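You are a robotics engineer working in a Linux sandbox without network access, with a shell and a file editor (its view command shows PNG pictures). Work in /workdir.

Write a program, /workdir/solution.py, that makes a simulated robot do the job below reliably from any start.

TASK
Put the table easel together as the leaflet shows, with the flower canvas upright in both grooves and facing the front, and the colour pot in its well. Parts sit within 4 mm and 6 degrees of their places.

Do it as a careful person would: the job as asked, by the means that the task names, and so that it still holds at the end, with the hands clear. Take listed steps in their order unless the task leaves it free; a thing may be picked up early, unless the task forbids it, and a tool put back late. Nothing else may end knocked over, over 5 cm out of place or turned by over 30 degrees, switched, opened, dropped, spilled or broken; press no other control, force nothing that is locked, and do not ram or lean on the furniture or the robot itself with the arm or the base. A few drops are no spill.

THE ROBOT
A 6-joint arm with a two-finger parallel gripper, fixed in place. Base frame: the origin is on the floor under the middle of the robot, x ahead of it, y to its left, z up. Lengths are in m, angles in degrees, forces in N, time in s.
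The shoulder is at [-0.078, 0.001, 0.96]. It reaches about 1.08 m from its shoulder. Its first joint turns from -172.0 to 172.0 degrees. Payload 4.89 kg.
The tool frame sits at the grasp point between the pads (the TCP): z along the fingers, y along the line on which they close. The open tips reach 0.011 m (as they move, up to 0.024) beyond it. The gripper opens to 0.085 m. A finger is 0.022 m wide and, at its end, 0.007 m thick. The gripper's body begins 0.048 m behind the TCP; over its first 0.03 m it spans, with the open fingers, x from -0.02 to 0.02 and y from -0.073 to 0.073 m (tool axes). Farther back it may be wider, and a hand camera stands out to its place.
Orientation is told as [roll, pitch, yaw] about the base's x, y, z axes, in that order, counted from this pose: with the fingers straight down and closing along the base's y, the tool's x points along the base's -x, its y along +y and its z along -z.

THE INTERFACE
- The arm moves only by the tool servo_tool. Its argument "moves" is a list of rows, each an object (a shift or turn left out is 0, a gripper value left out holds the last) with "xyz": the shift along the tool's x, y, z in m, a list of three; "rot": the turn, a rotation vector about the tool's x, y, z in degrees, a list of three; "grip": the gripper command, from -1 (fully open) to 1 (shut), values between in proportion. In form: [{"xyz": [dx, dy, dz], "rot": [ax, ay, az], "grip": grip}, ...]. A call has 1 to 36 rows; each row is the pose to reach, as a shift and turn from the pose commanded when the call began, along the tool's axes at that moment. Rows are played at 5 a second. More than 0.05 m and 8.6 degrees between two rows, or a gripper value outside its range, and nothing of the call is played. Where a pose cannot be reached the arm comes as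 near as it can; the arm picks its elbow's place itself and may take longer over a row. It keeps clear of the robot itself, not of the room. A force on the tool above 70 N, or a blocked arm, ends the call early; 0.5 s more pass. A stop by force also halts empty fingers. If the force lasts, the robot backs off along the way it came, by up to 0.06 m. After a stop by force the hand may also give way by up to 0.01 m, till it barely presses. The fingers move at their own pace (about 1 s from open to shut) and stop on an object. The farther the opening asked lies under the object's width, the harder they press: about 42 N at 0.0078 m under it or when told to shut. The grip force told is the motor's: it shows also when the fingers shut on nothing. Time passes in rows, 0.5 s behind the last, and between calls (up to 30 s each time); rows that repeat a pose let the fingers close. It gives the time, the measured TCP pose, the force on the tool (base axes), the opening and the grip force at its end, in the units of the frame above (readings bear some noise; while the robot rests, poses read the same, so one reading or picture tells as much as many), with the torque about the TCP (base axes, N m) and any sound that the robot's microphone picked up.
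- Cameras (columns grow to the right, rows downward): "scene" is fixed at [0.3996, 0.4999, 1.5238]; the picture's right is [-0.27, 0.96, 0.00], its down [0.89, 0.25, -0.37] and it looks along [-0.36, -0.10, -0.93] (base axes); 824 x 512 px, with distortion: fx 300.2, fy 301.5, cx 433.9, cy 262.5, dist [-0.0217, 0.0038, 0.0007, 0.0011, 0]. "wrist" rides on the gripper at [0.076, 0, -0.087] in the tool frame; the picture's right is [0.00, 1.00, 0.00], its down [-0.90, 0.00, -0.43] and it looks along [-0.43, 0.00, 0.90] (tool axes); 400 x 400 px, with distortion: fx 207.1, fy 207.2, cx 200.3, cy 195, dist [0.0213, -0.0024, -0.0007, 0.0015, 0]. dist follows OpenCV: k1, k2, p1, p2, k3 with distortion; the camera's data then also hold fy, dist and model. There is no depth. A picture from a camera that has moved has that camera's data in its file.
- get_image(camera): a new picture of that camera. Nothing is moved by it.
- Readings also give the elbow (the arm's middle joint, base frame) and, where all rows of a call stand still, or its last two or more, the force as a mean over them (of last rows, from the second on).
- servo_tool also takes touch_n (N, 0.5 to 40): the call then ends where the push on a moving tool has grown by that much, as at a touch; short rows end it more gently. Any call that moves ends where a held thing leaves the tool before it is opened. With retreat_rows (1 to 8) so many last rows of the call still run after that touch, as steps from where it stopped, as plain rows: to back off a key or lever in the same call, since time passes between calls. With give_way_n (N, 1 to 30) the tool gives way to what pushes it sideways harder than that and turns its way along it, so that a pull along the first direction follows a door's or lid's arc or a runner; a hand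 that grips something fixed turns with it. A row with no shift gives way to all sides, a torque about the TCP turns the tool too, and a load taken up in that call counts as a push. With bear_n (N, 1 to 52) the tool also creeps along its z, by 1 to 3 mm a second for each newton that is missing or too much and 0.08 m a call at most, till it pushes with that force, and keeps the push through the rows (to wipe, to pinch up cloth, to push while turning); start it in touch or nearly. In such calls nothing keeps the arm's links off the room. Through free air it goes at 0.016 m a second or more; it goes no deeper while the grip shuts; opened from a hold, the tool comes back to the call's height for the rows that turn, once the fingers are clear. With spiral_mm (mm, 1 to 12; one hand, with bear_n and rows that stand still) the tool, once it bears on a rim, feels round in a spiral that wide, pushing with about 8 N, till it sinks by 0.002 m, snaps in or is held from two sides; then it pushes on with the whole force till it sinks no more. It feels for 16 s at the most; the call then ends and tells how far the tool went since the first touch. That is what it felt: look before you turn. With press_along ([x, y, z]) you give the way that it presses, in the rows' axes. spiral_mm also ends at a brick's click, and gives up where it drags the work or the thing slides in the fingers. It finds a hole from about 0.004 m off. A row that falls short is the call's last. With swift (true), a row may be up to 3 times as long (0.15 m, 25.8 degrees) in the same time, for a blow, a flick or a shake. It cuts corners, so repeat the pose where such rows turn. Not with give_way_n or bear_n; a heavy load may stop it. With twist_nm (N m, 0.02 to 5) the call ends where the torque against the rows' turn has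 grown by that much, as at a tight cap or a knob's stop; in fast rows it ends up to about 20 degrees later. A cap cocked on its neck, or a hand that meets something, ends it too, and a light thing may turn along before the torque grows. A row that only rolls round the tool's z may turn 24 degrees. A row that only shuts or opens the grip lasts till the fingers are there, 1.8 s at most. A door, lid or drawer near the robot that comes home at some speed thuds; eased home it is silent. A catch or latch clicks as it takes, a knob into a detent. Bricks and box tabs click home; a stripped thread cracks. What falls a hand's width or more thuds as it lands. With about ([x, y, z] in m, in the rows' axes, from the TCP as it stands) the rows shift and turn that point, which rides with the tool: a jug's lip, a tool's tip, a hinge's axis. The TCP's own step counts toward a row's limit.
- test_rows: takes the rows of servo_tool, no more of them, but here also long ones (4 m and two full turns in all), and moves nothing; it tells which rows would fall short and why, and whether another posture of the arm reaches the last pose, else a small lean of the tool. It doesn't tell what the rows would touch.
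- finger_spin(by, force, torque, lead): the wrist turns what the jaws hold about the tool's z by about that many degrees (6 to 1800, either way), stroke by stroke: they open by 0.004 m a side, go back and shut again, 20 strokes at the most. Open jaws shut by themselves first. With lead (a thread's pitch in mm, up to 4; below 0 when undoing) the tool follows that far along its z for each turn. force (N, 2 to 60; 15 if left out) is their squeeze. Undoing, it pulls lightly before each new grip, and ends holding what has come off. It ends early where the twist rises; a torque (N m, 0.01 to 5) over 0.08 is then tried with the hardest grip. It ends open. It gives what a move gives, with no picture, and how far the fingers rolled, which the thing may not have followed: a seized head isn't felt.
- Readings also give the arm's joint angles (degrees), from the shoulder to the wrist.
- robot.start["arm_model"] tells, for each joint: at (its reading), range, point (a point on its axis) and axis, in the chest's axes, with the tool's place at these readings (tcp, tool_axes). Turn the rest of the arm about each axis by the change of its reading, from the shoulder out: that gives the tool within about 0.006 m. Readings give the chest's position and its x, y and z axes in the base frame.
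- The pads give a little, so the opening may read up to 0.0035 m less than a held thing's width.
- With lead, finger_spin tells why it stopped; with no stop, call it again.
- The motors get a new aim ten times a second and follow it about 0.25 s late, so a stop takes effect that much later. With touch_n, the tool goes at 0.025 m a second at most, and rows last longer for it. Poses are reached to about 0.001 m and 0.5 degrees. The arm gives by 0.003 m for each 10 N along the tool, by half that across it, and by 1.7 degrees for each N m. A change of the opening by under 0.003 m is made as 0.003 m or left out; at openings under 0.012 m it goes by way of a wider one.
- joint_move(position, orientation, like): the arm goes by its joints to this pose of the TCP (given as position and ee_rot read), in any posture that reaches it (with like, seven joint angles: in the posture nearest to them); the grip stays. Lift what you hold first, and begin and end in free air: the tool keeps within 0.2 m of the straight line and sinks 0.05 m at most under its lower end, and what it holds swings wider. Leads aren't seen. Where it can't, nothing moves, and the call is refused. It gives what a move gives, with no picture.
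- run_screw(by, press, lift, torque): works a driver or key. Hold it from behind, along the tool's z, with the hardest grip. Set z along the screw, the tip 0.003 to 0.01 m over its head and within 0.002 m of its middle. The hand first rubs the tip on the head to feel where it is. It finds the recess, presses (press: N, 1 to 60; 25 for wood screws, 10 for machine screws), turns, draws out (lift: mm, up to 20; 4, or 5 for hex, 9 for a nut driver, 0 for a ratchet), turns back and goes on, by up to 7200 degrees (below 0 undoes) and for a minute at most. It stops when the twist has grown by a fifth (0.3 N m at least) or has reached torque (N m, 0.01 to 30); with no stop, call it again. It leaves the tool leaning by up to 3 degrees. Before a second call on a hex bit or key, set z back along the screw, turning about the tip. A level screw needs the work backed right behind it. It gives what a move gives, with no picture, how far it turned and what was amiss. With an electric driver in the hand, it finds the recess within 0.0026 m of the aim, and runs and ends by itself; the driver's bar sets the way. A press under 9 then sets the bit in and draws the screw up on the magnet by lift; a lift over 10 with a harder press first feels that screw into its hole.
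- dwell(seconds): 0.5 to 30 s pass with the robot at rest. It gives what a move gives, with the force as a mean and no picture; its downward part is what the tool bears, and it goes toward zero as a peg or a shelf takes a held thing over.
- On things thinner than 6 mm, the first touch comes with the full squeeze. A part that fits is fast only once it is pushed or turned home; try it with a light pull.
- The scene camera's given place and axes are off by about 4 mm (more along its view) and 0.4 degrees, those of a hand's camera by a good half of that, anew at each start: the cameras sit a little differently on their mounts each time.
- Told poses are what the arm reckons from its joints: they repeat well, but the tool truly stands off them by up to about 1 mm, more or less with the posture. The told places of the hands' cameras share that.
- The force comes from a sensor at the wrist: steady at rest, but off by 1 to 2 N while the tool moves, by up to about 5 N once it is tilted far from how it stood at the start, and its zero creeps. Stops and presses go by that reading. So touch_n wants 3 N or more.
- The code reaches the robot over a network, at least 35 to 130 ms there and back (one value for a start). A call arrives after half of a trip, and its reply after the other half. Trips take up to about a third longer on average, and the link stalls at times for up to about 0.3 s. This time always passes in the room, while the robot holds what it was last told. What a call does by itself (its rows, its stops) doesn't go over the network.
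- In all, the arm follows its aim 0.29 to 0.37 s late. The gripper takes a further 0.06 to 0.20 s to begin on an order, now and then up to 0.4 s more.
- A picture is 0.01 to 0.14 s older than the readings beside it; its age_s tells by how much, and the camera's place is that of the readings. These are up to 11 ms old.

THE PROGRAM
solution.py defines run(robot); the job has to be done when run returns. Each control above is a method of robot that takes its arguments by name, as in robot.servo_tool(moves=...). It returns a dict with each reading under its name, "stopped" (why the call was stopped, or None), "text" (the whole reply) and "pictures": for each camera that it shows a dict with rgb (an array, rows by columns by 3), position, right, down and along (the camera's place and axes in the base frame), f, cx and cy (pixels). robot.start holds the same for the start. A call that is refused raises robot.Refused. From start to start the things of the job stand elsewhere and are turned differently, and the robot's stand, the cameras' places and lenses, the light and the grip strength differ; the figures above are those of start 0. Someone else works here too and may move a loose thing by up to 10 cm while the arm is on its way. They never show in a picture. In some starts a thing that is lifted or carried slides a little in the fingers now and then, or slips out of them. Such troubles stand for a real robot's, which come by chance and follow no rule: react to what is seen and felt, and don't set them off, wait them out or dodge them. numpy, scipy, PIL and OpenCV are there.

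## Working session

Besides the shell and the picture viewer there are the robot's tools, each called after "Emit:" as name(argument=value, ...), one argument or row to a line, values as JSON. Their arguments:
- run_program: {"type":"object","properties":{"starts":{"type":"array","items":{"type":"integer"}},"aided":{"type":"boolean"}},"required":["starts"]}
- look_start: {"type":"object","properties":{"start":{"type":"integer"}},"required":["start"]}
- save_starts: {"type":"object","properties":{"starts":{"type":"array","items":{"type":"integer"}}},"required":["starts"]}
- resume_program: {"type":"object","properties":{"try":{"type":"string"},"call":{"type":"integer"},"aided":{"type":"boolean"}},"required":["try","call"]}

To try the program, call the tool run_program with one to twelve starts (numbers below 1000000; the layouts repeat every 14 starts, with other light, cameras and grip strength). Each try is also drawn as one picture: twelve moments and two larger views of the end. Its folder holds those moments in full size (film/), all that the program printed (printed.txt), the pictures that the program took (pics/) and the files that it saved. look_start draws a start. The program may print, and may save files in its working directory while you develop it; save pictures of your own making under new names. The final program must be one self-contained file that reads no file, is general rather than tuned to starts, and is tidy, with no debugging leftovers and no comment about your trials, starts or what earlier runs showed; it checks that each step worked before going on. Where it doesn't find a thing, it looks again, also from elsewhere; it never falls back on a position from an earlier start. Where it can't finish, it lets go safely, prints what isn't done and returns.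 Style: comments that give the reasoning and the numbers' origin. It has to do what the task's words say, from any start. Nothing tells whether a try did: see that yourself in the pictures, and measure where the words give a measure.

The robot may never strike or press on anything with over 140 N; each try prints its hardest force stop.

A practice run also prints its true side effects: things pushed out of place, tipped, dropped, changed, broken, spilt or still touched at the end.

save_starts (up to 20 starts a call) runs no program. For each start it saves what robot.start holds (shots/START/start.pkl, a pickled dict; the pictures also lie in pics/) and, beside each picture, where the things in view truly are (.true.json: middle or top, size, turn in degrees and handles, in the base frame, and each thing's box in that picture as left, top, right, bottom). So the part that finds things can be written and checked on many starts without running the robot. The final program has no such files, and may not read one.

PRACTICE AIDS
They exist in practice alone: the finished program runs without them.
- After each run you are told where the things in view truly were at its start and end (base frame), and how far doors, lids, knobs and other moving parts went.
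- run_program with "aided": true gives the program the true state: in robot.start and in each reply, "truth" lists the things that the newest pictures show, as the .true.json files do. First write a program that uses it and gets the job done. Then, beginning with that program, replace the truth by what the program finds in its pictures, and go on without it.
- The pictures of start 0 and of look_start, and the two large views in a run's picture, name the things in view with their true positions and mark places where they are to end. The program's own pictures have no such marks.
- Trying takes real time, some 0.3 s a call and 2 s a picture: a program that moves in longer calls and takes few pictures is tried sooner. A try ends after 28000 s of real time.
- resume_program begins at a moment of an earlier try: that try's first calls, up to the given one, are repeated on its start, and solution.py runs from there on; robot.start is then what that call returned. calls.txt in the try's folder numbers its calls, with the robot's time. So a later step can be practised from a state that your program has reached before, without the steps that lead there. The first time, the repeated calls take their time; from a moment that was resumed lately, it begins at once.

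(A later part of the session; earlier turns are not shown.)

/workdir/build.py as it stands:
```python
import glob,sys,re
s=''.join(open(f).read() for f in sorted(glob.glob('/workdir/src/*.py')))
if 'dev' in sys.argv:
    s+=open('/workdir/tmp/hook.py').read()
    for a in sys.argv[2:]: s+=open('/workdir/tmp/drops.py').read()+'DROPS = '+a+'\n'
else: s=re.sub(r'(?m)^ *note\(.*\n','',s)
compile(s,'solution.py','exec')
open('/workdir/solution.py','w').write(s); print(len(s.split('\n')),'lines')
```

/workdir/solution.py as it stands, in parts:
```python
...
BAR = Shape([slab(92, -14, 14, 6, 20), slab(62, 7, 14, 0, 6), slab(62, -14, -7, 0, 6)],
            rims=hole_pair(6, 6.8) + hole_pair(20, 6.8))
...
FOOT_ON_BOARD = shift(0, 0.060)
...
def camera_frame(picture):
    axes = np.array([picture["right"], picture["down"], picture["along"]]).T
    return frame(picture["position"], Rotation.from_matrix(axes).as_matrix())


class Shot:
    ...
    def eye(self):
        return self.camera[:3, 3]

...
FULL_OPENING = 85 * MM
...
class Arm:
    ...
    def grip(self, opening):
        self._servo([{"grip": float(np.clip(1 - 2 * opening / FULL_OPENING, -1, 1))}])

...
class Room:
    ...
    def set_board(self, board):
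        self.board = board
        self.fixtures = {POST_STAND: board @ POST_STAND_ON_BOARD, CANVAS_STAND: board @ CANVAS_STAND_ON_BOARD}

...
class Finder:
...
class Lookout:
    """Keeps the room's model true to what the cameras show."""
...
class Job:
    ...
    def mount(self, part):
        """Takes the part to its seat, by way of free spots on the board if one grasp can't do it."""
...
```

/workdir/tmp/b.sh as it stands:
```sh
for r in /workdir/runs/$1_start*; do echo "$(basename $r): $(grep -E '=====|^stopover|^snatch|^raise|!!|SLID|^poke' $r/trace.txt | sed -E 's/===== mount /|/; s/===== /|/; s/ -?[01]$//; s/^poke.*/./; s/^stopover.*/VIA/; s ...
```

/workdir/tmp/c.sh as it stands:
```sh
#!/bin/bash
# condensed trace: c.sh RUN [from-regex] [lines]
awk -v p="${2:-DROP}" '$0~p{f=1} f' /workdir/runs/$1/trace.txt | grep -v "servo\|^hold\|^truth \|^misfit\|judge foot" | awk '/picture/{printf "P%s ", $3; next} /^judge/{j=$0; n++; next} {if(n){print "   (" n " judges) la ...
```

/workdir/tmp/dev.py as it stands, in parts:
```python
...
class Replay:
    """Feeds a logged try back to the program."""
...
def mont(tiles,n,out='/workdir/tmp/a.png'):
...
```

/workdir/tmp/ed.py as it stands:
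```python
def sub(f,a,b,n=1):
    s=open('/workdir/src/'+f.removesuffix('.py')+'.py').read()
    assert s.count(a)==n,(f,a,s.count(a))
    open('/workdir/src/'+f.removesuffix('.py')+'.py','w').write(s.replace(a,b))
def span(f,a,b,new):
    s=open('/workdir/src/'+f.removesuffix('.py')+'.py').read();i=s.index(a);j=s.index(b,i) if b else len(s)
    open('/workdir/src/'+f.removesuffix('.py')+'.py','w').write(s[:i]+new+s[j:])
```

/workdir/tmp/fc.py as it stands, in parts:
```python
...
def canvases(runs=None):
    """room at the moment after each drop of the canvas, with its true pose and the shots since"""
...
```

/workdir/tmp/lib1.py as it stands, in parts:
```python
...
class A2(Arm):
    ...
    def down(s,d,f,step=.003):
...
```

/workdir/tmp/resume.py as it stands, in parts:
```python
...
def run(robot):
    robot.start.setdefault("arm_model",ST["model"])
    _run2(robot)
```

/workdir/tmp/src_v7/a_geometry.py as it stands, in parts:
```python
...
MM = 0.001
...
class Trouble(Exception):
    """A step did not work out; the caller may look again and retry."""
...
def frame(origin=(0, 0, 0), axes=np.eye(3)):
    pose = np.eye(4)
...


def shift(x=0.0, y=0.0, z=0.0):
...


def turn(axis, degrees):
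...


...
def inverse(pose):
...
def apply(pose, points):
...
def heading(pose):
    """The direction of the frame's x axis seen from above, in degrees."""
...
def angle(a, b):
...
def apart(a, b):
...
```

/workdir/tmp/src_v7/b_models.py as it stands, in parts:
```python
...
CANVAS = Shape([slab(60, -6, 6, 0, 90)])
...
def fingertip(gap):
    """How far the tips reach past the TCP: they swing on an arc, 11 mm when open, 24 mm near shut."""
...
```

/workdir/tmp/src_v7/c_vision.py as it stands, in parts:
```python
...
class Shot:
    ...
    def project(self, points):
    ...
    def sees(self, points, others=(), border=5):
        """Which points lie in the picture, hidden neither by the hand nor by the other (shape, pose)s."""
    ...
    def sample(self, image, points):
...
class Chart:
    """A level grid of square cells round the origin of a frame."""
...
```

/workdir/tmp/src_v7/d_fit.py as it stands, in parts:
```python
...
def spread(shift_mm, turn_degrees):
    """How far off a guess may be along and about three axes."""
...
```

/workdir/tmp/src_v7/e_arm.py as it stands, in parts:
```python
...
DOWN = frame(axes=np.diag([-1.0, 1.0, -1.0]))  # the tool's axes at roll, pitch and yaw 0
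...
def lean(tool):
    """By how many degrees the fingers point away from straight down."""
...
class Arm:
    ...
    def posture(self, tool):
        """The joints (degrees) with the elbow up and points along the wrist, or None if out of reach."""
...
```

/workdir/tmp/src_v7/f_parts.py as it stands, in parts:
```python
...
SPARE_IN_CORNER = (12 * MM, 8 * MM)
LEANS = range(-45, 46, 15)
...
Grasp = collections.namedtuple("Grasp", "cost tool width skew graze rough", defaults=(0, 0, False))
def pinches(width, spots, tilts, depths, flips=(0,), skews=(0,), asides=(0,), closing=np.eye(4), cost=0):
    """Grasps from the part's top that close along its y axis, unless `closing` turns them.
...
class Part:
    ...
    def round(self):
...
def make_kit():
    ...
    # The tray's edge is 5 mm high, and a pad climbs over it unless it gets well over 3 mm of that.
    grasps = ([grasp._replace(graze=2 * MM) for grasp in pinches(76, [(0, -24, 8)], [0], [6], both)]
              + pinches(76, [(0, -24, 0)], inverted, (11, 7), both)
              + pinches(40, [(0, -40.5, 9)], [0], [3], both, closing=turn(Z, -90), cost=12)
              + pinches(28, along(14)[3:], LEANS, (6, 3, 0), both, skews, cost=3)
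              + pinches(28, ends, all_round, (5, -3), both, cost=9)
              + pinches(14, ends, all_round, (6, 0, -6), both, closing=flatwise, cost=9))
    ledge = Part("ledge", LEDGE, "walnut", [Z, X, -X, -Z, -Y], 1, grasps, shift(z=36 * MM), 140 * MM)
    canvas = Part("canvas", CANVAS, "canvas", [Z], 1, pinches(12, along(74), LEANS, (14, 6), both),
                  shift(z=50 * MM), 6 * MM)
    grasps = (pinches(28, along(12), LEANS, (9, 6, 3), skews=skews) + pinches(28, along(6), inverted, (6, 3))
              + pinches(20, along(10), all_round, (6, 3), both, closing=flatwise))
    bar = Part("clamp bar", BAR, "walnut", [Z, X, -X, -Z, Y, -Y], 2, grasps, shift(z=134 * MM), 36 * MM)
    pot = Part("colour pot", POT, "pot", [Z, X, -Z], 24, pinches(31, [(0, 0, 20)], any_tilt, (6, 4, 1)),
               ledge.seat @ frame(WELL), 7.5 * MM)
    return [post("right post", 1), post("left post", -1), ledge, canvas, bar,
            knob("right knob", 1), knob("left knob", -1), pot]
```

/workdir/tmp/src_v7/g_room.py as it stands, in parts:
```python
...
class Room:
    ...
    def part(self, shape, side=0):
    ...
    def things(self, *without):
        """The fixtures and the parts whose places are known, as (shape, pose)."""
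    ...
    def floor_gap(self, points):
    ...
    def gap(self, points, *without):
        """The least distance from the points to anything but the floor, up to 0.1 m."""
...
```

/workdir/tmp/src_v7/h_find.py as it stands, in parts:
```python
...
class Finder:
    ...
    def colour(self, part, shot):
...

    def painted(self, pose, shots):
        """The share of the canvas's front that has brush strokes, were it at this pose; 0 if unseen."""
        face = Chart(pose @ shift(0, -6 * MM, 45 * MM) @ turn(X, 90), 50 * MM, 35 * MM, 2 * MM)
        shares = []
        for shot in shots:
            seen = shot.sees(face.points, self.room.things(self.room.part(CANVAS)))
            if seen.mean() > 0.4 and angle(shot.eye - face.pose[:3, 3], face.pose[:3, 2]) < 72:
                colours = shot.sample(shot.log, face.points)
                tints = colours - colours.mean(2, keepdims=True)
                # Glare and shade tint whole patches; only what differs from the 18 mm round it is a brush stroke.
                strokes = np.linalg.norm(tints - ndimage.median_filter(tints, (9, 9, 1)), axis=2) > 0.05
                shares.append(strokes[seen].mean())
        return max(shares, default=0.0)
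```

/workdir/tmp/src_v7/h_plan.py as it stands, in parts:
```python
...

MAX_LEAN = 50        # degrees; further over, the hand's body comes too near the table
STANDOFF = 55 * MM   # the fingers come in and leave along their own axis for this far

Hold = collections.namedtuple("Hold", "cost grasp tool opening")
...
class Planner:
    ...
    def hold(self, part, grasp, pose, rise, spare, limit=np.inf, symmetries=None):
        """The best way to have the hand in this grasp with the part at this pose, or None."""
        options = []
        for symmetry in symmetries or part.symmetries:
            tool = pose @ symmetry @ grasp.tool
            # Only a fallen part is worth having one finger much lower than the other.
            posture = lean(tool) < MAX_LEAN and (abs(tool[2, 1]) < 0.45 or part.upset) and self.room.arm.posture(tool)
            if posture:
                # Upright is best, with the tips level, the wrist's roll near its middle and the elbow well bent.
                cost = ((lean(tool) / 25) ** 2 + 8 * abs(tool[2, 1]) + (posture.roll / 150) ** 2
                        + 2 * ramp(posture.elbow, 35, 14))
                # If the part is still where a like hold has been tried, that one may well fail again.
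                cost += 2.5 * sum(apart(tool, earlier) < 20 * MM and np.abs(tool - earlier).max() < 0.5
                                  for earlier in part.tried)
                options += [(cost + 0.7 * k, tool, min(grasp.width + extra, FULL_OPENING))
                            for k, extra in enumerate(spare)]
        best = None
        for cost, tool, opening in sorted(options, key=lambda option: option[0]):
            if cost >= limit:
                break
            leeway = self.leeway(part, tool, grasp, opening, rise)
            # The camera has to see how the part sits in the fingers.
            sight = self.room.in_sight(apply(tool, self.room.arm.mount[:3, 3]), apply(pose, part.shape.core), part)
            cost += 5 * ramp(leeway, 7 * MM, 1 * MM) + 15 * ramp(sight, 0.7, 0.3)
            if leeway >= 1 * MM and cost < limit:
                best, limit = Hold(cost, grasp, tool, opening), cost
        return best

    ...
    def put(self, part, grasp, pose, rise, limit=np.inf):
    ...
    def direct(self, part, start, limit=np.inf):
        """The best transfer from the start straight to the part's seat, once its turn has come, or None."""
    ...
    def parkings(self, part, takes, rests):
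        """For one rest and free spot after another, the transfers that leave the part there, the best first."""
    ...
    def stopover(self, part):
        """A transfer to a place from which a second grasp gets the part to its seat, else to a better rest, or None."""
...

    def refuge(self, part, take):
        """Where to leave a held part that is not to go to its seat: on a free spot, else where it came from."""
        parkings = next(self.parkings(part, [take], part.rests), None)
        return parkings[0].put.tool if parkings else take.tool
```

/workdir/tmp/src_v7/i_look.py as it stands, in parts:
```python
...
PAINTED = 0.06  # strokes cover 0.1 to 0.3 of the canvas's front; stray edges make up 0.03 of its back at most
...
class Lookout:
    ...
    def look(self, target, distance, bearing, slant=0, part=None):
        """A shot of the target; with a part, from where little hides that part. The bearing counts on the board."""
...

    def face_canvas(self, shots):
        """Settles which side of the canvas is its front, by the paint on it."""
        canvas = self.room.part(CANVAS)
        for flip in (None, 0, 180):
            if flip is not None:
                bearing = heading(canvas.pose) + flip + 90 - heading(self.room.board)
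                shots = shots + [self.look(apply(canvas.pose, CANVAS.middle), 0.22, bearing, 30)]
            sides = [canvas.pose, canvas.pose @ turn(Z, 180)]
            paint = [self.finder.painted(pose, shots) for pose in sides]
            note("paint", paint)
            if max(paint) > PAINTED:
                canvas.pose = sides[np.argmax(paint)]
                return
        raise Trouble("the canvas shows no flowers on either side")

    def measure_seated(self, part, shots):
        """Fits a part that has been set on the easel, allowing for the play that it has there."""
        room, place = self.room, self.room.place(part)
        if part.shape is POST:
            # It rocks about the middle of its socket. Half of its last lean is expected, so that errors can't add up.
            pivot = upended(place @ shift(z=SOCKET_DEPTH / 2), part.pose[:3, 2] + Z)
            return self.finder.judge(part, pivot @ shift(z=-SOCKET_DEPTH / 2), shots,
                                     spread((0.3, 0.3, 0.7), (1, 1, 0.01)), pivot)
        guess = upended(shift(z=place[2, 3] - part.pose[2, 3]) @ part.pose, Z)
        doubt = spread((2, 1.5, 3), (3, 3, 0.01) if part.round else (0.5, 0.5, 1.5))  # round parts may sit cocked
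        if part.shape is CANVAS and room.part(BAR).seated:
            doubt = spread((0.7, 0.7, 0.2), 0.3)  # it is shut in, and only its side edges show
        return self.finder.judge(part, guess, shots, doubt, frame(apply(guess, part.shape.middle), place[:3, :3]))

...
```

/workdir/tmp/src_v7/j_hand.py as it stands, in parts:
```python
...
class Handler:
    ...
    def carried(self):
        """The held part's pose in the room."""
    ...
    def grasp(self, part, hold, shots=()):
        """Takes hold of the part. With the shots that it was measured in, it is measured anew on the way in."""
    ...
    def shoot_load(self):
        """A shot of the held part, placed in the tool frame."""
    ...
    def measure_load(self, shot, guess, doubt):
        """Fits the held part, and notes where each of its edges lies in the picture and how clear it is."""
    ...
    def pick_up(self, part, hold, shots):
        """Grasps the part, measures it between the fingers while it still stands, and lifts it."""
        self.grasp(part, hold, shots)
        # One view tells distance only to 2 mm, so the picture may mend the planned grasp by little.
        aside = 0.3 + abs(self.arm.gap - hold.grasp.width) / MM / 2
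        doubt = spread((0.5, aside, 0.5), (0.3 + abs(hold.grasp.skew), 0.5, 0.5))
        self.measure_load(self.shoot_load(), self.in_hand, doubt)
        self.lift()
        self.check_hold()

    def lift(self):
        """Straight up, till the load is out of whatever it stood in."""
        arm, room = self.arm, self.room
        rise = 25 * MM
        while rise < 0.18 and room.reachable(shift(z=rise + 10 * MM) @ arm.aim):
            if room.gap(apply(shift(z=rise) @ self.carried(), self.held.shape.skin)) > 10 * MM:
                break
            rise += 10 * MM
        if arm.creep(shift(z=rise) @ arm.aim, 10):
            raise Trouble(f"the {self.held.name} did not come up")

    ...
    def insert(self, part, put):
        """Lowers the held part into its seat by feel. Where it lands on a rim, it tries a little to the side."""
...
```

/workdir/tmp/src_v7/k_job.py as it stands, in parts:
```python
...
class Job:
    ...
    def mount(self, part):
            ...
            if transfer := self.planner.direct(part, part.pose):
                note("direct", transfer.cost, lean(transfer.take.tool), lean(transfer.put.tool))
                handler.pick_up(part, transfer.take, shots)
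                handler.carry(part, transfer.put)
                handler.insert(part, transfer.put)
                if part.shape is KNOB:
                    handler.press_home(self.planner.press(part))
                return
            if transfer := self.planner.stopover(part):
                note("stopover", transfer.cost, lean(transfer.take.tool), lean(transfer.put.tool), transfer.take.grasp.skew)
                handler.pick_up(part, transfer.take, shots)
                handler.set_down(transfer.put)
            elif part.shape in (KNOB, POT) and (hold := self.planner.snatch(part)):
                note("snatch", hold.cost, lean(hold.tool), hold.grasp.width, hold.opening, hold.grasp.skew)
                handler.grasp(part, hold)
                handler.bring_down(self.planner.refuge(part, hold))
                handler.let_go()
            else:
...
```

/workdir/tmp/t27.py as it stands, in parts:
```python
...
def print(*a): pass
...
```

View /workdir/tmp/a.png

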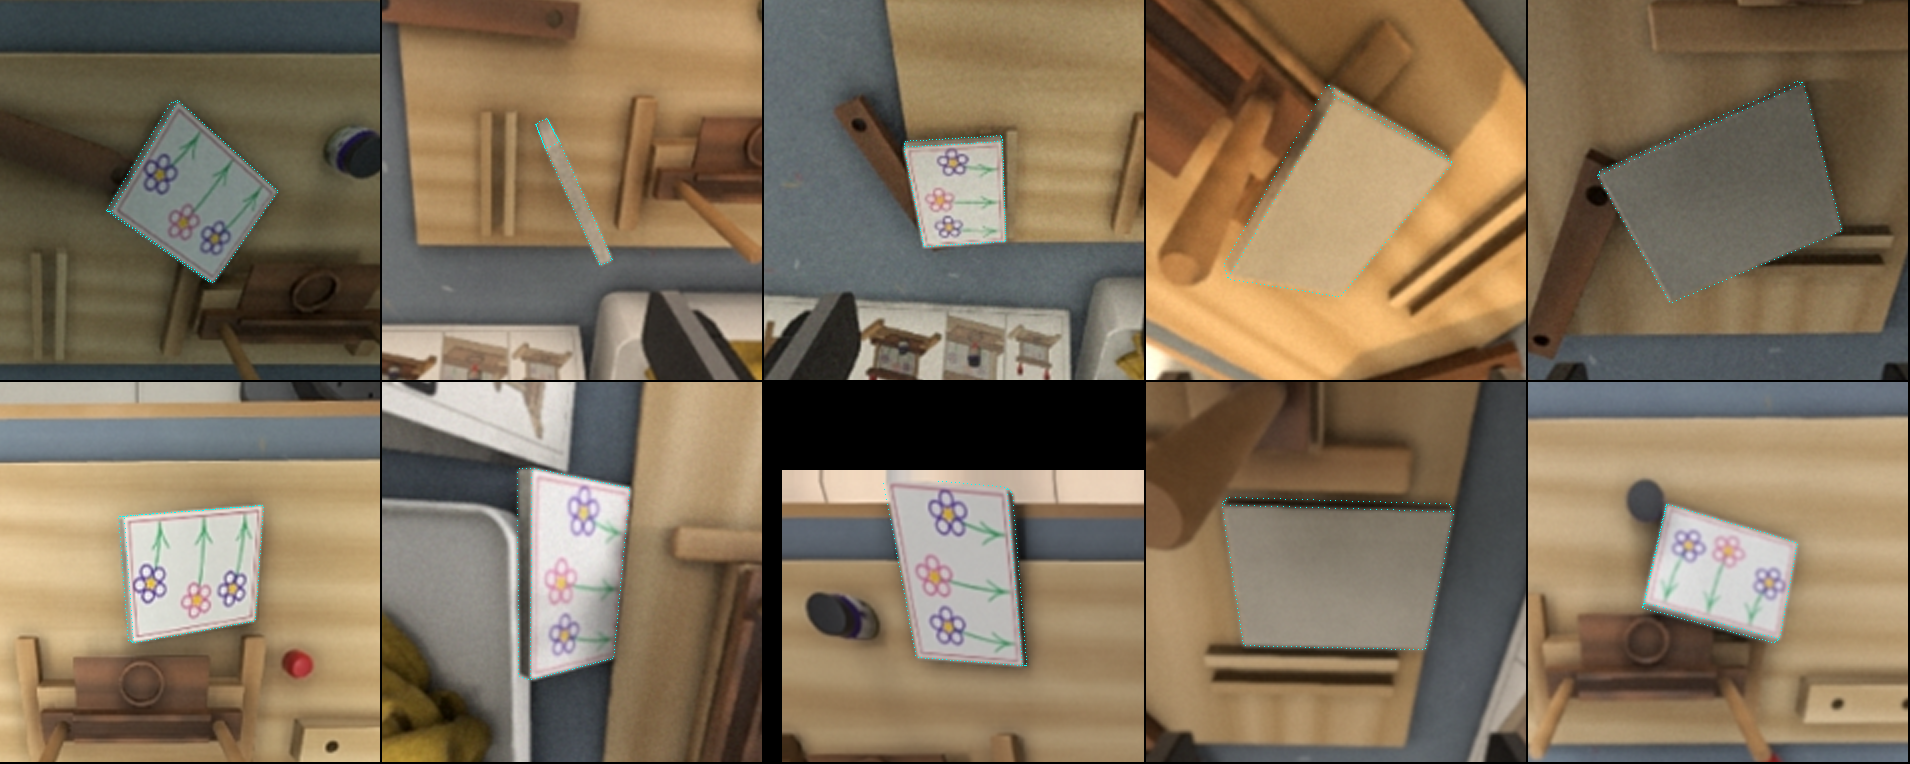

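```bash
cd /workdir && cat > tmp/t82.py <<'EOF'
exec(open('/workdir/tmp/fc.py').read())
tiles=[];D=[]
for run,room,c,F,pose,after,call in canvases():
    s=max(after[:3],key=lambda s:-np.linalg.norm(s.project(apply(pose,CANVAS.middle))-[200,150]))
    tiles.append(np.vstack([s.rgb[:300,:,::-1].astype(np.uint8),np.dstack([(F.colour(c,s)[:300]*255).astype(np.uint8)]*3)]))
    pts=apply(pose,CANVAS.core);col=np.vstack([(t.sample(t.log,pts[None])[0]-F.white_point)[t.sees(pts,room.things(c))] for t in after[:3]])
    tp=apply(room.board,np.array([[x,y,-.009] for x in np.arange(-.5,.5,.02) for y in (-.165,-.175,.165)]+[[x,y,-.009] for x in (-.36,-.4,-.45,.36,.4,.45) for y in np.arange(-.15,.15,.02)]))
    tc=np.vstack([(t.sample(t.log,tp[None])[0]-F.white_point)[t.sees(tp,room.things(c))] for t in after[:3]])
    f=lambda c:np.percentile(np.c_[c[:,0]-c[:,1],c[:,2]-c[:,1],c[:,1]],[25,75],axis=0).T.round(2).tolist()
    print(run,f(col),'table',f(tc))
mont([cv2.resize(t,None,fx=.8,fy=.8) for t in tiles],5)
EOF
python3 tmp/t82.py
```

```text
045_start308 [[-0.18, -0.11], [0.29, 0.32], [0.36, 0.54]] table [[-0.28, -0.27], [0.37, 0.39], [-0.34, -0.12]]
045_start309 [[-0.14, -0.11], [0.22, 0.25], [0.02, 0.1]] table [[-0.25, -0.23], [0.37, 0.38], [-0.33, -0.15]]
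045_start310 [[-0.17, -0.11], [0.29, 0.32], [0.26, 0.39]] table [[-0.26, -0.24], [0.37, 0.39], [-0.42, -0.2]]
045_start311 [[-0.15, -0.15], [0.24, 0.25], [0.12, 0.18]] table [[-0.26, -0.24], [0.37, 0.4], [-0.45, -0.19]]
045_start312 [[-0.17, -0.16], [0.22, 0.23], [0.13, 0.17]] table [[-0.28, -0.26], [0.37, 0.39], [-0.3, -0.06]]
045_start313 [[-0.16, -0.11], [0.27, 0.3], [0.21, 0.36]] table [[-0.26, -0.25], [0.37, 0.38], [-0.36, -0.19]]
045_start314 [[-0.17, -0.13], [0.27, 0.31], [0.24, 0.44]] table [[-0.26, -0.25], [0.37, 0.39], [-0.3, -0.14]]
045_start315 [[-0.19, -0.13], [0.28, 0.32], [0.25, 0.44]] table [[-0.27, -0.26], [0.37, 0.38], [-0.35, -0.17]]
045_start316 [[-0.15, -0.14], [0.24, 0.24], [0.15, 0.17]] table [[-0.25, -0.24], [0.38, 0.39], [-0.36, -0.19]]
045_start321 [[-0.16, -0.1], [0.26, 0.29], [0.26, 0.39]] table [[-0.25, -0.24], [0.35, 0.36], [-0.28, -0.14]]
```

View /workdir/tmp/a.png

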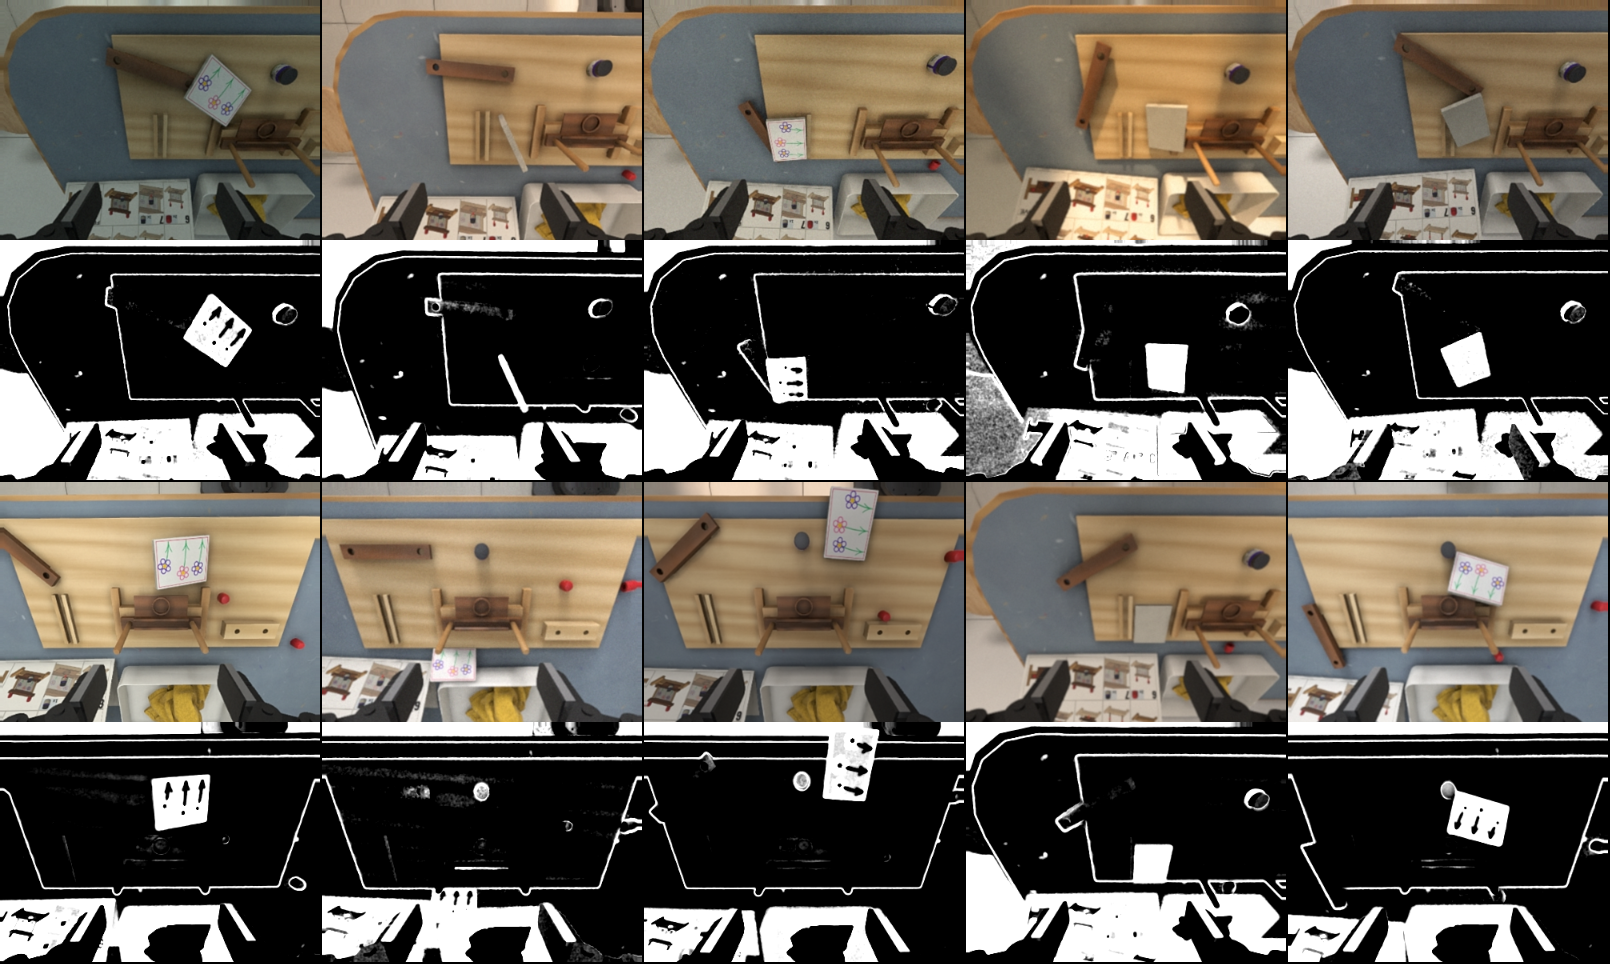

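```bash
cd /workdir && cat > tmp/e50.py <<'EOF'
import sys;sys.path.insert(0,'/workdir/tmp')
from ed import *
sub('f_parts','''    canvas = Part("canvas", CANVAS, "canvas", [Z], 1, pinches(12, along(74), LEANS, (14, 6), both),
                  shift(z=50 * MM), 6 * MM)
''','''    # A canvas that stands on another edge is turned over its corners, a quarter turn at a time.
    grasps = pinches(12, along(74), LEANS, (14, 6), both) + pinches(12, along(16)[3:], (135, -135), (14, 6), both)
    canvas = Part("canvas", CANVAS, "canvas", [Z, X, -X, -Z], 1, grasps, shift(z=50 * MM), 6 * MM)
''')
sub('h_plan','''MAX_LEAN = 50        # degrees; further over, the hand's body comes too near the table
''','''MAX_LEAN = 50        # degrees; further over, the hand's body comes too near the table
ROUGH_LEAN = 75      # for a part that can't be had otherwise, where the models show room for it
''')
sub('h_plan','''            posture = lean(tool) < MAX_LEAN and (abs(tool[2, 1]) < 0.45 or part.upset) and self.room.arm.posture(tool)
            if posture:
''','''            fair = lean(tool) < (ROUGH_LEAN if grasp.rough else MAX_LEAN) and (abs(tool[2, 1]) < 0.45 or part.upset)
            if posture := fair and self.room.arm.posture(tool):
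''')
sub('h_plan','''    def refuge(self''','''    def scoop(self, part):
        """A transfer that stands a lying canvas up, or None. It is too wide to span: a finger gets under an edge."""
        takes = []
        for edge, along, flip, bite in itertools.product((0, 90, -90, 180), (0, 20, -20, 38, -38), (0, 180), (14, 9)):
            rim = frame(CANVAS.middle) @ turn(Y, edge) @ shift(along * MM, 0, (60 if edge % 180 else 45) * MM)
            rim = rim @ turn(Z, 0 if (part.pose @ rim)[2, 1] < 0 else 180)  # its y points to the underside
            reach = turn(Z, flip) @ DOWN @ shift(z=bite * MM - fingertip(12 * MM))
            for skew in (0, 12, 24, 34, 44):
                # The lower pad meets the canvas's edge and the upper fingertip its face, this far apart.
                span = (12 + bite * np.sin(np.radians(skew))) / np.cos(np.radians(skew)) * MM
                askew = rim @ shift(y=6 * MM) @ turn(X, skew) @ shift(y=-span / 2) @ reach
                cost = (skew / 12) ** 2 + (14 - bite) / 3 + abs(along) / 30 + abs(edge) / 90
                take = self.hold(part, Grasp(cost, askew, span, rough=True), part.pose, 60 * MM, SPARE_IN_CORNER)
                if take:  # once it is lifted, the pads swing it into line
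                    takes.append(take._replace(grasp=Grasp(cost, rim @ reach, 12 * MM, rough=True)))
        takes.sort(key=lambda take: take.grasp.cost + take.cost)
        return next((parkings[0] for take in takes for parkings in self.parkings(part, [take], part.rests)), None)

    def refuge(self''')
sub('j_hand','''        """Grasps the part, measures it between the fingers while it still stands, and lifts it."""
        self.grasp(part, hold, shots)
''','''        """Grasps the part, measures it between the fingers while it still stands, and lifts it."""
        self.grasp(part, hold, shots)
        if hold.grasp.rough:  # it settles in the fingers only as it comes up
            self.lift()
            self.measure_load(self.shoot_load(), self.in_hand, spread((3, 0.3, 4), (0.7, 5, 0.7)))
            return
''')
sub('j_hand','''            if room.gap(apply(shift(z=rise) @ self.carried(), self.held.shape.skin)) > 10 * MM:
''','''            points = apply(shift(z=rise) @ self.carried(), self.held.shape.skin)
            if min(room.gap(points), room.floor_gap(points)) > 10 * MM:
''')
sub('k_job','''            if transfer := self.planner.stopover(part):
''','''            if transfer := self.planner.stopover(part) or part.shape is CANVAS and self.planner.scoop(part):
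''')
span('i_look','    def face_canvas','    def measure_seated','''    def face_canvas(self, shots):
        """Settles which side of the canvas is its front and which edge its top, by the paint on it."""
        canvas, middle = self.room.part(CANVAS), frame(CANVAS.middle)
        sides = [canvas.pose @ middle @ turn(Z, spin) @ turn(Y, roll) @ inverse(middle)
                 for roll in (0, 180) for spin in (0, 180)]
        for flip in (None, 0, 180):
            if flip is not None:
                bearing = np.degrees(np.arctan2(*canvas.pose[1::-1, 1])) + flip - heading(self.room.board)
                shots = shots + [self.look(apply(canvas.pose, CANVAS.middle), 0.22, bearing, 30)]
            paint = [self.finder.painted(pose, shots) for pose in sides]
            note("paint", np.array(paint) * 100)
            if max(paint) > PAINTED:
                canvas.pose = sides[np.argmax(paint)]
                return
            if abs(canvas.pose[2, 1]) > 0.3:  # it lies on its face
                return
        raise Trouble("the canvas shows no flowers on either side")

''')
span('h_find','    def painted',None,'''    def painted(self, pose, shots):
        """The share of the canvas's front that has brush strokes, were it at this pose; 0 if unseen or upside down."""
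        face = Chart(pose @ shift(0, -6 * MM, 45 * MM) @ turn(X, 90), 50 * MM, 35 * MM, 2 * MM)
        shares = []
        for shot in shots:
            seen = shot.sees(face.points, self.room.things(self.room.part(CANVAS)))
            if seen.mean() > 0.4 and angle(shot.eye - face.pose[:3, 3], face.pose[:3, 2]) < 72:
                colours = shot.sample(shot.log, face.points)
                tints = colours - colours.mean(2, keepdims=True)
                # Glare and shade tint whole patches; only what differs from the 18 mm round it is a brush stroke.
                tints -= ndimage.median_filter(tints, (9, 9, 1))
                strokes = np.linalg.norm(tints, axis=2) > 0.05
                stems = strokes & (tints[..., 1] > 0.03) & (tints[..., 0] < -0.03)
                upside_down = (stems * np.sign(face.local[..., 1]))[seen].mean() > 0.01
                note("stems", (stems * np.sign(face.local[..., 1]))[seen].mean())
                shares.append(0.0 if upside_down else strokes[seen].mean())
        return max(shares, default=0.0)
''')
EOF
python3 tmp/e50.py && cat > tmp/t83.py <<'EOF'
exec(open('/workdir/tmp/fc.py').read())
def note(*a):
    if a[0]=='stems': V.append(round(float(a[1]),3))
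for run,room,c,F,pose,after,call in canvases():
    c.pose=pose;P=Planner(room);t=time.process_time();V=[]
    m=frame(CANVAS.middle);sides=[pose@m@turn(Z,s)@turn(Y,r)@inverse(m) for r in (0,180) for s in (0,180)]
    paint=[F.painted(p,after[:7]) for p in sides];print(run,np.round(paint,2),V)
    if max(paint)>PAINTED: c.pose=sides[np.argmax(paint)]
    d=P.direct(c,c.pose);s=not d and P.stopover(c);t1=time.process_time();T=not d and not s and P.scoop(c)
    print('    direct',bool(d),'stopover',bool(s),'%.0fs'%(t1-t),T and ('scoop cost %.1f lean %.0f skew %.0f opening %.0f'%(T.take.grasp.cost+T.take.cost,lean(T.take.tool),angle(T.take.tool[:3,2],(c.pose@T.take.grasp.tool)[:3,2]),T.take.opening*1000),T.take.grasp.tool[:3,3]*1000,'put lean',lean(T.put.tool)),'%.0fs'%(time.process_time()-t1),flush=True)
EOF
python3 tmp/t83.py
```

```text
045_start308 [0.2  0.   0.05 0.  ] [-0.055, -0.043, -0.004, -0.025, 0.055, 0.043, 0.004, 0.025]
    direct False stopover False 0s None 1s
045_start309 [0.   0.08 0.   0.07] [-0.012, -0.007, 0.012, 0.007]
    direct True stopover False 0s False 0s
045_start310 [0.13 0.   0.   0.  ] [-0.027, -0.02, -0.013, 0.027, 0.02, 0.013]
    direct False stopover False 0s ('scoop cost 26.2 lean 47 skew 44 opening 37', array([75.6,  0. , 65. ]), 'put lean', np.float64(0.05282408893511958)) 1s
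045_start311 [0. 0. 0. 0.] [0.0, 0.0, 0.0, 0.0, 0.0, 0.0, 0.0, 0.0, 0.0, 0.0, 0.0, 0.0]
    direct False stopover False 0s ('scoop cost 22.0 lean 59 skew 34 opening 36', array([70.6,  0. ,  7. ]), 'put lean', np.float64(0.07247406240796711)) 3s
045_start312 [0. 0. 0. 0.] [0.0, 0.0, 0.0, 0.0, 0.0, 0.0, 0.0, 0.0, 0.0, 0.0, 0.0, 0.0]
    direct False stopover False 0s ('scoop cost 21.7 lean 36 skew 44 opening 42', array([70.6,  0. , 65. ]), 'put lean', np.float64(0.07448451137371877)) 1s
045_start313 [0.   0.   0.   0.22] [0.057, 0.044, 0.016, 0.022, 0.016, -0.057, -0.044, -0.016, -0.022, -0.016]
    direct False stopover False 0s ('scoop cost 14.5 lean 44 skew 24 opening 31', array([70.6,  0. , 65. ]), 'put lean', np.float64(0.0162056936056424)) 5s
045_start314 [0.   0.05 0.   0.16] [0.012, 0.019, 0.029, 0.004, 0.027, 0.048, 0.049, -0.012, -0.019, -0.029, -0.004, -0.027, -0.048, -0.049]
    direct False stopover False 0s None 0s
045_start315 [0.   0.21 0.   0.04] [-0.052, -0.057, 0.0, -0.019, 0.052, 0.057, 0.0, 0.019]
    direct False stopover False 0s ('scoop cost 22.2 lean 66 skew 24 opening 29', array([75.6,  0. , 83. ]), 'put lean', np.float64(0.029215227373833263)) 1s
045_start316 [0. 0. 0. 0.] [0.0, 0.0, 0.0, 0.0, 0.0, 0.0, 0.0, 0.0, 0.0, 0.0, 0.0, 0.0]
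    direct False stopover False 0s None 0s
045_start321 [0.   0.   0.16 0.  ] [0.039, 0.03, 0.032, 0.064, -0.039, -0.03, -0.032, -0.064]
    direct False stopover False 0s ('scoop cost 22.2 lean 62 skew 34 opening 36', array([-70.6,   0. ,  25. ]), 'put lean', np.float64(0.01674900903142401)) 3s
```

```bash
cd /workdir && cat > tmp/e51.py <<'EOF'
import sys;sys.path.insert(0,'/workdir/tmp')
from ed import *
span('h_find','    def painted',None,'''    def painted(self, pose, shots):
        """The share of the canvas's front that has brush strokes, were it at this pose; 0 if unseen.

        The green of the stems counts twice in the lower half and not at all in the upper, so upright scores best.
        """
        face = Chart(pose @ shift(0, -6 * MM, 45 * MM) @ turn(X, 90), 50 * MM, 35 * MM, 2 * MM)
        shares = []
        for shot in shots:
            seen = shot.sees(face.points, self.room.things(self.room.part(CANVAS)))
            if seen.mean() > 0.4 and angle(shot.eye - face.pose[:3, 3], face.pose[:3, 2]) < 72:
                colours = shot.sample(shot.log, face.points)
                tints = colours - colours.mean(2, keepdims=True)
                # Glare and shade tint whole patches; only what differs from the 18 mm round it is a brush stroke.
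                tints -= ndimage.median_filter(tints, (9, 9, 1))
                green = (tints[..., 1] > 0.03) & (tints[..., 0] < -0.03)
                strokes = (np.linalg.norm(tints, axis=2) > 0.05) * (1 - green * np.sign(face.local[..., 1]))
                shares.append(strokes[seen].mean())
        return max(shares, default=0.0)
''')
EOF
python3 tmp/e51.py
cat > tmp/mkres.py <<'EOF'
# writes tmp/resume.py with the state at each canvas drop
exec(open('/workdir/tmp/fc.py').read())
ST={}
for run,room,c,F,pose,after,call in canvases():
    R=Replay(run);r=R.log[call][2]
    ST[run]=dict(at=r['position'],mount=room.arm.mount.tolist(),board=room.board.tolist(),white=F.white_point.tolist(),model=R.start['arm_model'],
      poses={p.name:(None if p.pose is None else p.pose.tolist()) for p in room.parts},canvas=pose.tolist())
    print(run,call,[p.name for p in room.parts if p.pose is None])
open('/workdir/tmp/resume.py','w').write('\n\nSTS = '+repr(ST)+'''
HINT = True
def _stock(self):
    room=self.room;self.arm.mount=np.array(ST["mount"]);room.set_board(np.array(ST["board"]));room.foot.pose=room.board@FOOT_ON_BOARD
    self.finder=Finder(room,np.array(ST["white"]))
    for k,p in enumerate(room.parts): p.pose=None if ST["poses"][p.name] is None else np.array(ST["poses"][p.name]);p.seated=k<3
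    c=room.part(CANVAS);c.upset=True;c.pose=np.array(ST["canvas"]) if HINT else None;c.tried.append(np.eye(4))
    self.arm.grip(FULL_OPENING)
Lookout.take_stock=_stock
_mount=Job.mount
def _m(self,part):
    if part.shape is BAR: raise SystemExit
    return _mount(self,part)
Job.mount=_m
_run2=run
def run(robot):
    global ST
    ST=min(STS.values(),key=lambda s:np.linalg.norm(np.subtract(s["at"],robot.start["position"])))
    robot.start.setdefault("arm_model",ST["model"])
    with contextlib.suppress(SystemExit): _run2(robot)
''')
EOF
python3 tmp/mkres.py && python3 build.py dev && cat tmp/resume.py >> solution.py && python3 -c "import solution"
```

```text
045_start308 136 ['canvas']
045_start309 116 ['canvas']
045_start310 116 ['canvas']
045_start311 116 ['canvas']
045_start312 116 ['canvas']
045_start313 116 ['canvas']
045_start314 116 ['canvas']
045_start315 116 ['canvas']
045_start316 116 ['canvas']
045_start321 116 ['canvas']
2191 lines
```

Emit:
resume_program(
  try="045_start313",
  call=116,
  aided=true,
)

```text
start 313: the program crashed; ended at 267 s after 0 calls; force stops 0; side effects: none; picture: runs/046_start313/film.png
truly, at the start (base frame, m): easel post middle [0.255, 0.577, 0.834], turned 0.0 degrees; post knob middle [0.068, 0.627, 0.754], turned 132.0 degrees; easel post middle [0.185, 0.577, 0.834], turned 0.0 degrees; post knob middle [0.295, 0.499, 0.763], turned 2.0 degrees; easel ledge middle [0.216, 0.39, 0.759], turned -153.0 degrees; flower canvas middle [0.685, 0.552, 0.794], turned -90.0 degrees; clamp bar middle [0.746, 0.393, 0.759], turned -45.0 degrees; sealed colour pot middle [0.445, 0.397, 0.769], turned 0.0 degrees; easel work board middle [0.445, 0.487, 0.759], turned 0.0 degrees; easel foot middle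 [0.445, 0.539, 0.767], turned 0.0 degrees
truly, at the end (base frame, m): easel post middle [0.517, 0.547, 0.84], turned -11.0 degrees; post knob middle [0.068, 0.627, 0.754], turned 132.0 degrees; easel post middle [0.373, 0.547, 0.84], turned -11.0 degrees; post knob middle [0.295, 0.499, 0.763], turned 3.0 degrees; easel ledge middle [0.444, 0.523, 0.795], turned 0.0 degrees; flower canvas middle [0.4, 0.42, 0.781], turned 6.0 degrees; clamp bar middle [0.746, 0.393, 0.759], turned -45.0 degrees; easel foot middle [0.445, 0.54, 0.767], turned 0.0 degrees; easel work board middle [0.445, 0.487, 0.759], turned 0.0 degrees; painting shirt middle [0.386, 0.835, 0.776], its own corners (two of the hem, then the upper outer ends) [[0.39, 0.756, 0.745], [0.382, 0.828, 0.745], [0.484, 0.884, 0.745], [0.309, 0.78, 0.745]], the middle of its top edge [0.409, 0.919, 0.749], 21% lying open; washing tub middle [0.395, 0.832, 0.782], turned 0.0 degrees; easel leaflet middle [0.788, 0.775, 0.873], turned 1.0 degrees
Traceback (most recent call last):
  File "solution.py", line 2212, in run
    with contextlib.suppress(SystemExit): _run2(robot)
                                          ~~~~~^^^^^^^
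  File "solution.py", line 2173, in run
    _plain_run(Spy())
    ~~~~~~~~~~^^^^^^^
  File "solution.py", line 2142, in run
    Job(robot).run()
    ~~~^^^^^^^
  File "solution.py", line 2033, in __init__
    self.arm = Arm(robot)
               ~~~^^^^^^^
  File "solution.py", line 634, in __init__
    self.told_mount = inverse(self.tool) @ camera_frame(robot.start["pictures"]["wrist"])
                                                        ~~~~~~~~~~~~~~~~~~~~~~~^^^^^^^^^
KeyError: 'wrist'
```

```bash
cd /workdir && sed -i 's|    robot.start.setdefault("arm_model",ST\["model"\])|    robot.start.update(robot.get_image(camera="wrist"));robot.start.setdefault("arm_model",ST["model"])|' tmp/mkres.py tmp/resume.py && cat > tmp/r.sh <<'EOF'
cd /workdir && python3 build.py dev && cat tmp/resume.py >> solution.py && python3 -c "import solution"
EOF
bash tmp/r.sh
```

```text
2191 lines
```

Emit:
resume_program(
  try="045_start313",
  call=116,
  aided=true,
)

```text
start 313: the program ran to its end; ended at 553 s after 100 calls; force stops 0; side effects: none; picture: runs/047_start313/film.png
truly, at the start (base frame, m): easel post middle [0.255, 0.577, 0.834], turned 0.0 degrees; post knob middle [0.068, 0.627, 0.754], turned 132.0 degrees; easel post middle [0.185, 0.577, 0.834], turned 0.0 degrees; post knob middle [0.295, 0.499, 0.763], turned 2.0 degrees; easel ledge middle [0.216, 0.39, 0.759], turned -153.0 degrees; flower canvas middle [0.685, 0.552, 0.794], turned -90.0 degrees; clamp bar middle [0.746, 0.393, 0.759], turned -45.0 degrees; sealed colour pot middle [0.445, 0.397, 0.769], turned 0.0 degrees; easel work board middle [0.445, 0.487, 0.759], turned 0.0 degrees; easel foot middle [0.445, 0.539, 0.767], turned 0.0 degrees
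truly, at the end (base frame, m): easel post middle [0.517, 0.547, 0.84], turned -11.0 degrees; post knob middle [0.068, 0.627, 0.754], turned 132.0 degrees; easel post middle [0.373, 0.547, 0.84], turned -11.0 degrees; post knob middle [0.295, 0.499, 0.763], turned 3.0 degrees; easel ledge middle [0.444, 0.523, 0.795], turned 0.0 degrees; flower canvas middle [0.445, 0.547, 0.844], turned 0.0 degrees; clamp bar middle [0.746, 0.393, 0.759], turned -45.0 degrees; sealed colour pot middle [0.445, 0.397, 0.769], turned 0.0 degrees; easel foot middle [0.445, 0.54, 0.767], turned 0.0 degrees; easel work board middle [0.445, 0.487, 0.759], turned 0.0 degrees; painting shirt middle [0.386, 0.835, 0.776], its own corners (two of the hem, then the upper outer ends) [[0.39, 0.756, 0.745], [0.382, 0.828, 0.745], [0.484, 0.884, 0.745], [0.309, 0.78, 0.745]], the middle of its top edge [0.409, 0.919, 0.749], 21% lying open; washing tub middle [0.395, 0.832, 0.782], turned 0.0 degrees; easel leaflet middle [0.788, 0.775, 0.873], turned 1.0 degrees
```

```bash
cd /workdir && bash tmp/c.sh 047_start313 "=====" 70; bash tmp/b.sh 047
```

```text
===== _m canvas 0
P1 P2 P3 P4    (66 judges) last: judge left knob [90.1 92.8 90.9 90.5] [ 99.1 100.   99.9  99.3] at [295.2 499.8 761.1] tilt 0.0 yaw 0.2 ERR [ 0.2  0.8 -1.9] true tilt 0 yaw 3.0
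paint [ 0.  19.9  0.  31.2]
stopover 14.657341120147738 44.23182210481991 0.0162056936056424 0
P5 P6 P7    (5 judges) last: judge canvas [93.2] [93.5] at [19.3  0.5 71.7] tilt 90.0 yaw -95.2 ERR [-389.7 -418.5 -745.3] true tilt 95 yaw 8.0
truth2 at [408.9 420.  815.4] tilt 95.2 yaw 8.8 ERR [-0.1  1.  -1.6] true tilt 95 yaw 8.0
P8 P9 P10 P11 P12    (72 judges) last: judge colour pot [83.4 84.9 83.5] [100. 100. 100.] at [445.4 397.7 767.9] tilt 0.0 yaw 0.2 ERR [ 0.4  0.7 -1.1] true tilt 0 yaw 0.0
paint [ 0.  11.5  0.  14.3]
stopover 1.1476619390178189 0.12175958848830688 0.0162056936056424 0
P13 P14 P15    (5 judges) last: judge canvas [92.9] [90.2] at [-0.5  0.4 71. ] tilt 89.5 yaw -139.8 ERR [-394.5 -396.6 -763. ] true tilt 90 yaw 2.0
truth2 at [394.8 398.7 833.3] tilt 90.4 yaw 51.5 ERR [ 0.8  1.7 -0.7] true tilt 90 yaw 2.0
P16 P17 P18 P19 P20    (71 judges) last: judge colour pot [82.2 82.1 84.2 77.6] [100.   99.2  99.9  58.8] at [445.1 397.5 768.6] tilt 0.0 yaw 0.2 ERR [ 0.1  0.5 -0.4] true tilt 0 yaw 0.0
paint [14.4  0.  11.8  0. ]
stopover 7.189482898126457 44.85631871374529 44.995805448216366 0
P21 P22 P23    (5 judges) last: judge canvas [93.9] [100.] at [21.   0.1 31.2] tilt 134.7 yaw 0.2 ERR [-323.  -397.9 -777.8] true tilt 90 yaw 120.0
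truth2 at [344.3 398.4 808.2] tilt 90.0 yaw 157.3 ERR [ 0.3  0.4 -0.8] true tilt 90 yaw 120.0
P24 P25 P26 P27    (18 judges) last: judge colour pot [84.  81.3] [98.6 99.8] at [446.1 397.8 767.7] tilt 0.0 yaw 0.2 ERR [ 1.1  0.8 -1.3] true tilt 0 yaw 0.0
paint [0. 0. 0. 0.]
P28 paint [28.5  0.  18.9  0. ]
direct 0.6164130971420821 0.12565457475238961 0.0162056936056424
P29 P30 P31    (4 judges) last: judge canvas [86.8] [80.2] at [-0.3 -0.  39.6] tilt 179.8 yaw 179.9 ERR [-295.3 -398.  -754.4] true tilt 0 yaw 150.0
truth2 at [295.3 398.8 793.2] tilt 0.1 yaw 150.3 ERR [ 0.3  0.8 -0.8] true tilt 0 yaw 150.0
P32 P33 poke [-0.  0. -0.] height -0.04293696205581732
P34 P35    (4 judges) last: judge canvas [79.7 77.2] [91.7 90.7] at [445.5 547.4 842.8] tilt 0.3 yaw -0.1 ERR [ 0.5  0.4 -1.2] true tilt 0 yaw 0.0
===== _m clamp bar 0
cpu 105.055626031
047_start313: |_m canvasVIAVIAVIA.|_m clamp bar
```

Emit:
resume_program(
  try="045_start312",
  call=116,
  aided=true,
)

```text
start 312: the program ran to its end; ended at 451 s after 74 calls; force stops 0; side effects: none; picture: runs/048_start312/film.png
truly, at the start (base frame, m): easel post middle [0.355, 0.627, 0.834], turned 0.0 degrees; post knob middle [0.159, 0.649, 0.754], turned 74.0 degrees; easel post middle [0.285, 0.627, 0.834], turned 0.0 degrees; post knob middle [0.327, 0.521, 0.763], turned 151.0 degrees; easel ledge middle [0.345, 0.443, 0.759], turned 0.0 degrees; flower canvas middle [0.785, 0.602, 0.794], turned -90.0 degrees; clamp bar middle [0.798, 0.447, 0.759], turned -33.0 degrees; sealed colour pot middle [0.545, 0.447, 0.769], turned 0.0 degrees
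truly, at the end (base frame, m): easel post middle [0.617, 0.596, 0.84], turned -12.0 degrees; post knob middle [0.159, 0.649, 0.754], turned 74.0 degrees; easel post middle [0.473, 0.597, 0.84], turned -15.0 degrees; post knob middle [0.327, 0.521, 0.763], turned 151.0 degrees; easel ledge middle [0.546, 0.573, 0.795], turned 0.0 degrees; flower canvas middle [0.545, 0.597, 0.844], turned 0.0 degrees; clamp bar middle [0.797, 0.443, 0.759], turned -30.0 degrees; sealed colour pot middle [0.545, 0.447, 0.769], turned 0.0 degrees; easel foot middle [0.545, 0.589, 0.767], turned 0.0 degrees; easel work board middle [0.545, 0.537, 0.759], turned 0.0 degrees; painting shirt middle [0.486, 0.885, 0.776], its own corners (two of the hem, then the upper outer ends) [[0.49, 0.806, 0.745], [0.482, 0.878, 0.745], [0.584, 0.934, 0.745], [0.409, 0.83, 0.745]], the middle of its top edge [0.509, 0.969, 0.749], 21% lying open; washing tub middle [0.495, 0.882, 0.782], turned 0.0 degrees
truly, parts that move: white kit box right front ear turns from 90 (shut) to 0 (open) degrees: -0 at the start, -0 to -0 on the way, -0 at the end; white kit box right back ear turns from 90 (shut) to 0 (open) degrees: 0 at the start, 0 to 0 on the way, 0 at the end; white kit box right lid wing turns from 90 (shut) to 0 (open) degrees: 0 at the start, 0 to 0 on the way, 0 at the end
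```

Emit:
resume_program(
  try="045_start311",
  call=116,
  aided=true,
)

```text
start 311: the program ran to its end; ended at 500 s after 87 calls; force stops 0; side effects: none; picture: runs/049_start311/film.png
truly, at the start (base frame, m): easel post middle [0.255, 0.727, 0.834], turned 0.0 degrees; post knob middle [0.133, 0.759, 0.763], turned -151.0 degrees; easel post middle [0.185, 0.727, 0.834], turned 0.0 degrees; post knob middle [0.254, 0.652, 0.763], turned 119.0 degrees; easel ledge middle [0.183, 0.545, 0.759], turned 171.0 degrees; flower canvas middle [0.685, 0.702, 0.794], turned -90.0 degrees; clamp bar middle [0.757, 0.584, 0.759], turned -113.0 degrees; sealed colour pot middle [0.465, 0.548, 0.769], turned 171.0 degrees; easel work board middle [0.445, 0.637, 0.759], turned 0.0 degrees; easel foot middle [0.445, 0.689, 0.767], turned 0.0 degrees
truly, at the end (base frame, m): easel post middle [0.372, 0.697, 0.84], turned -12.0 degrees; post knob middle [0.133, 0.759, 0.763], turned -151.0 degrees; easel post middle [0.517, 0.697, 0.84], turned -34.0 degrees; post knob middle [0.254, 0.652, 0.763], turned 119.0 degrees; easel ledge middle [0.444, 0.673, 0.795], turned 0.0 degrees; flower canvas middle [0.446, 0.697, 0.844], turned 0.0 degrees; clamp bar middle [0.757, 0.584, 0.759], turned -113.0 degrees; sealed colour pot middle [0.465, 0.548, 0.769], turned 171.0 degrees; easel foot middle [0.445, 0.689, 0.767], turned 0.0 degrees; easel work board middle [0.445, 0.637, 0.759], turned 0.0 degrees; painting shirt middle [0.386, 0.985, 0.776], its own corners (two of the hem, then the upper outer ends) [[0.39, 0.906, 0.745], [0.382, 0.978, 0.745], [0.484, 1.034, 0.745], [0.309, 0.93, 0.745]], the middle of its top edge [0.409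, 1.069, 0.749], 21% lying open; washing tub middle [0.395, 0.982, 0.782], turned 0.0 degrees
truly, parts that move: white kit box right front ear turns from 90 (shut) to 0 (open) degrees: -0 at the start, -0 to -0 on the way, -0 at the end; white kit box right back ear turns from 90 (shut) to 0 (open) degrees: 0 at the start, 0 to 0 on the way, 0 at the end; white kit box right lid wing turns from 90 (shut) to 0 (open) degrees: 0 at the start, 0 to 0 on the way, 0 at the end; white kit box right side turns from 90 (shut) to 0 (open) degrees: 0 at the start, 0 to 0 on the way, 0 at the end
```

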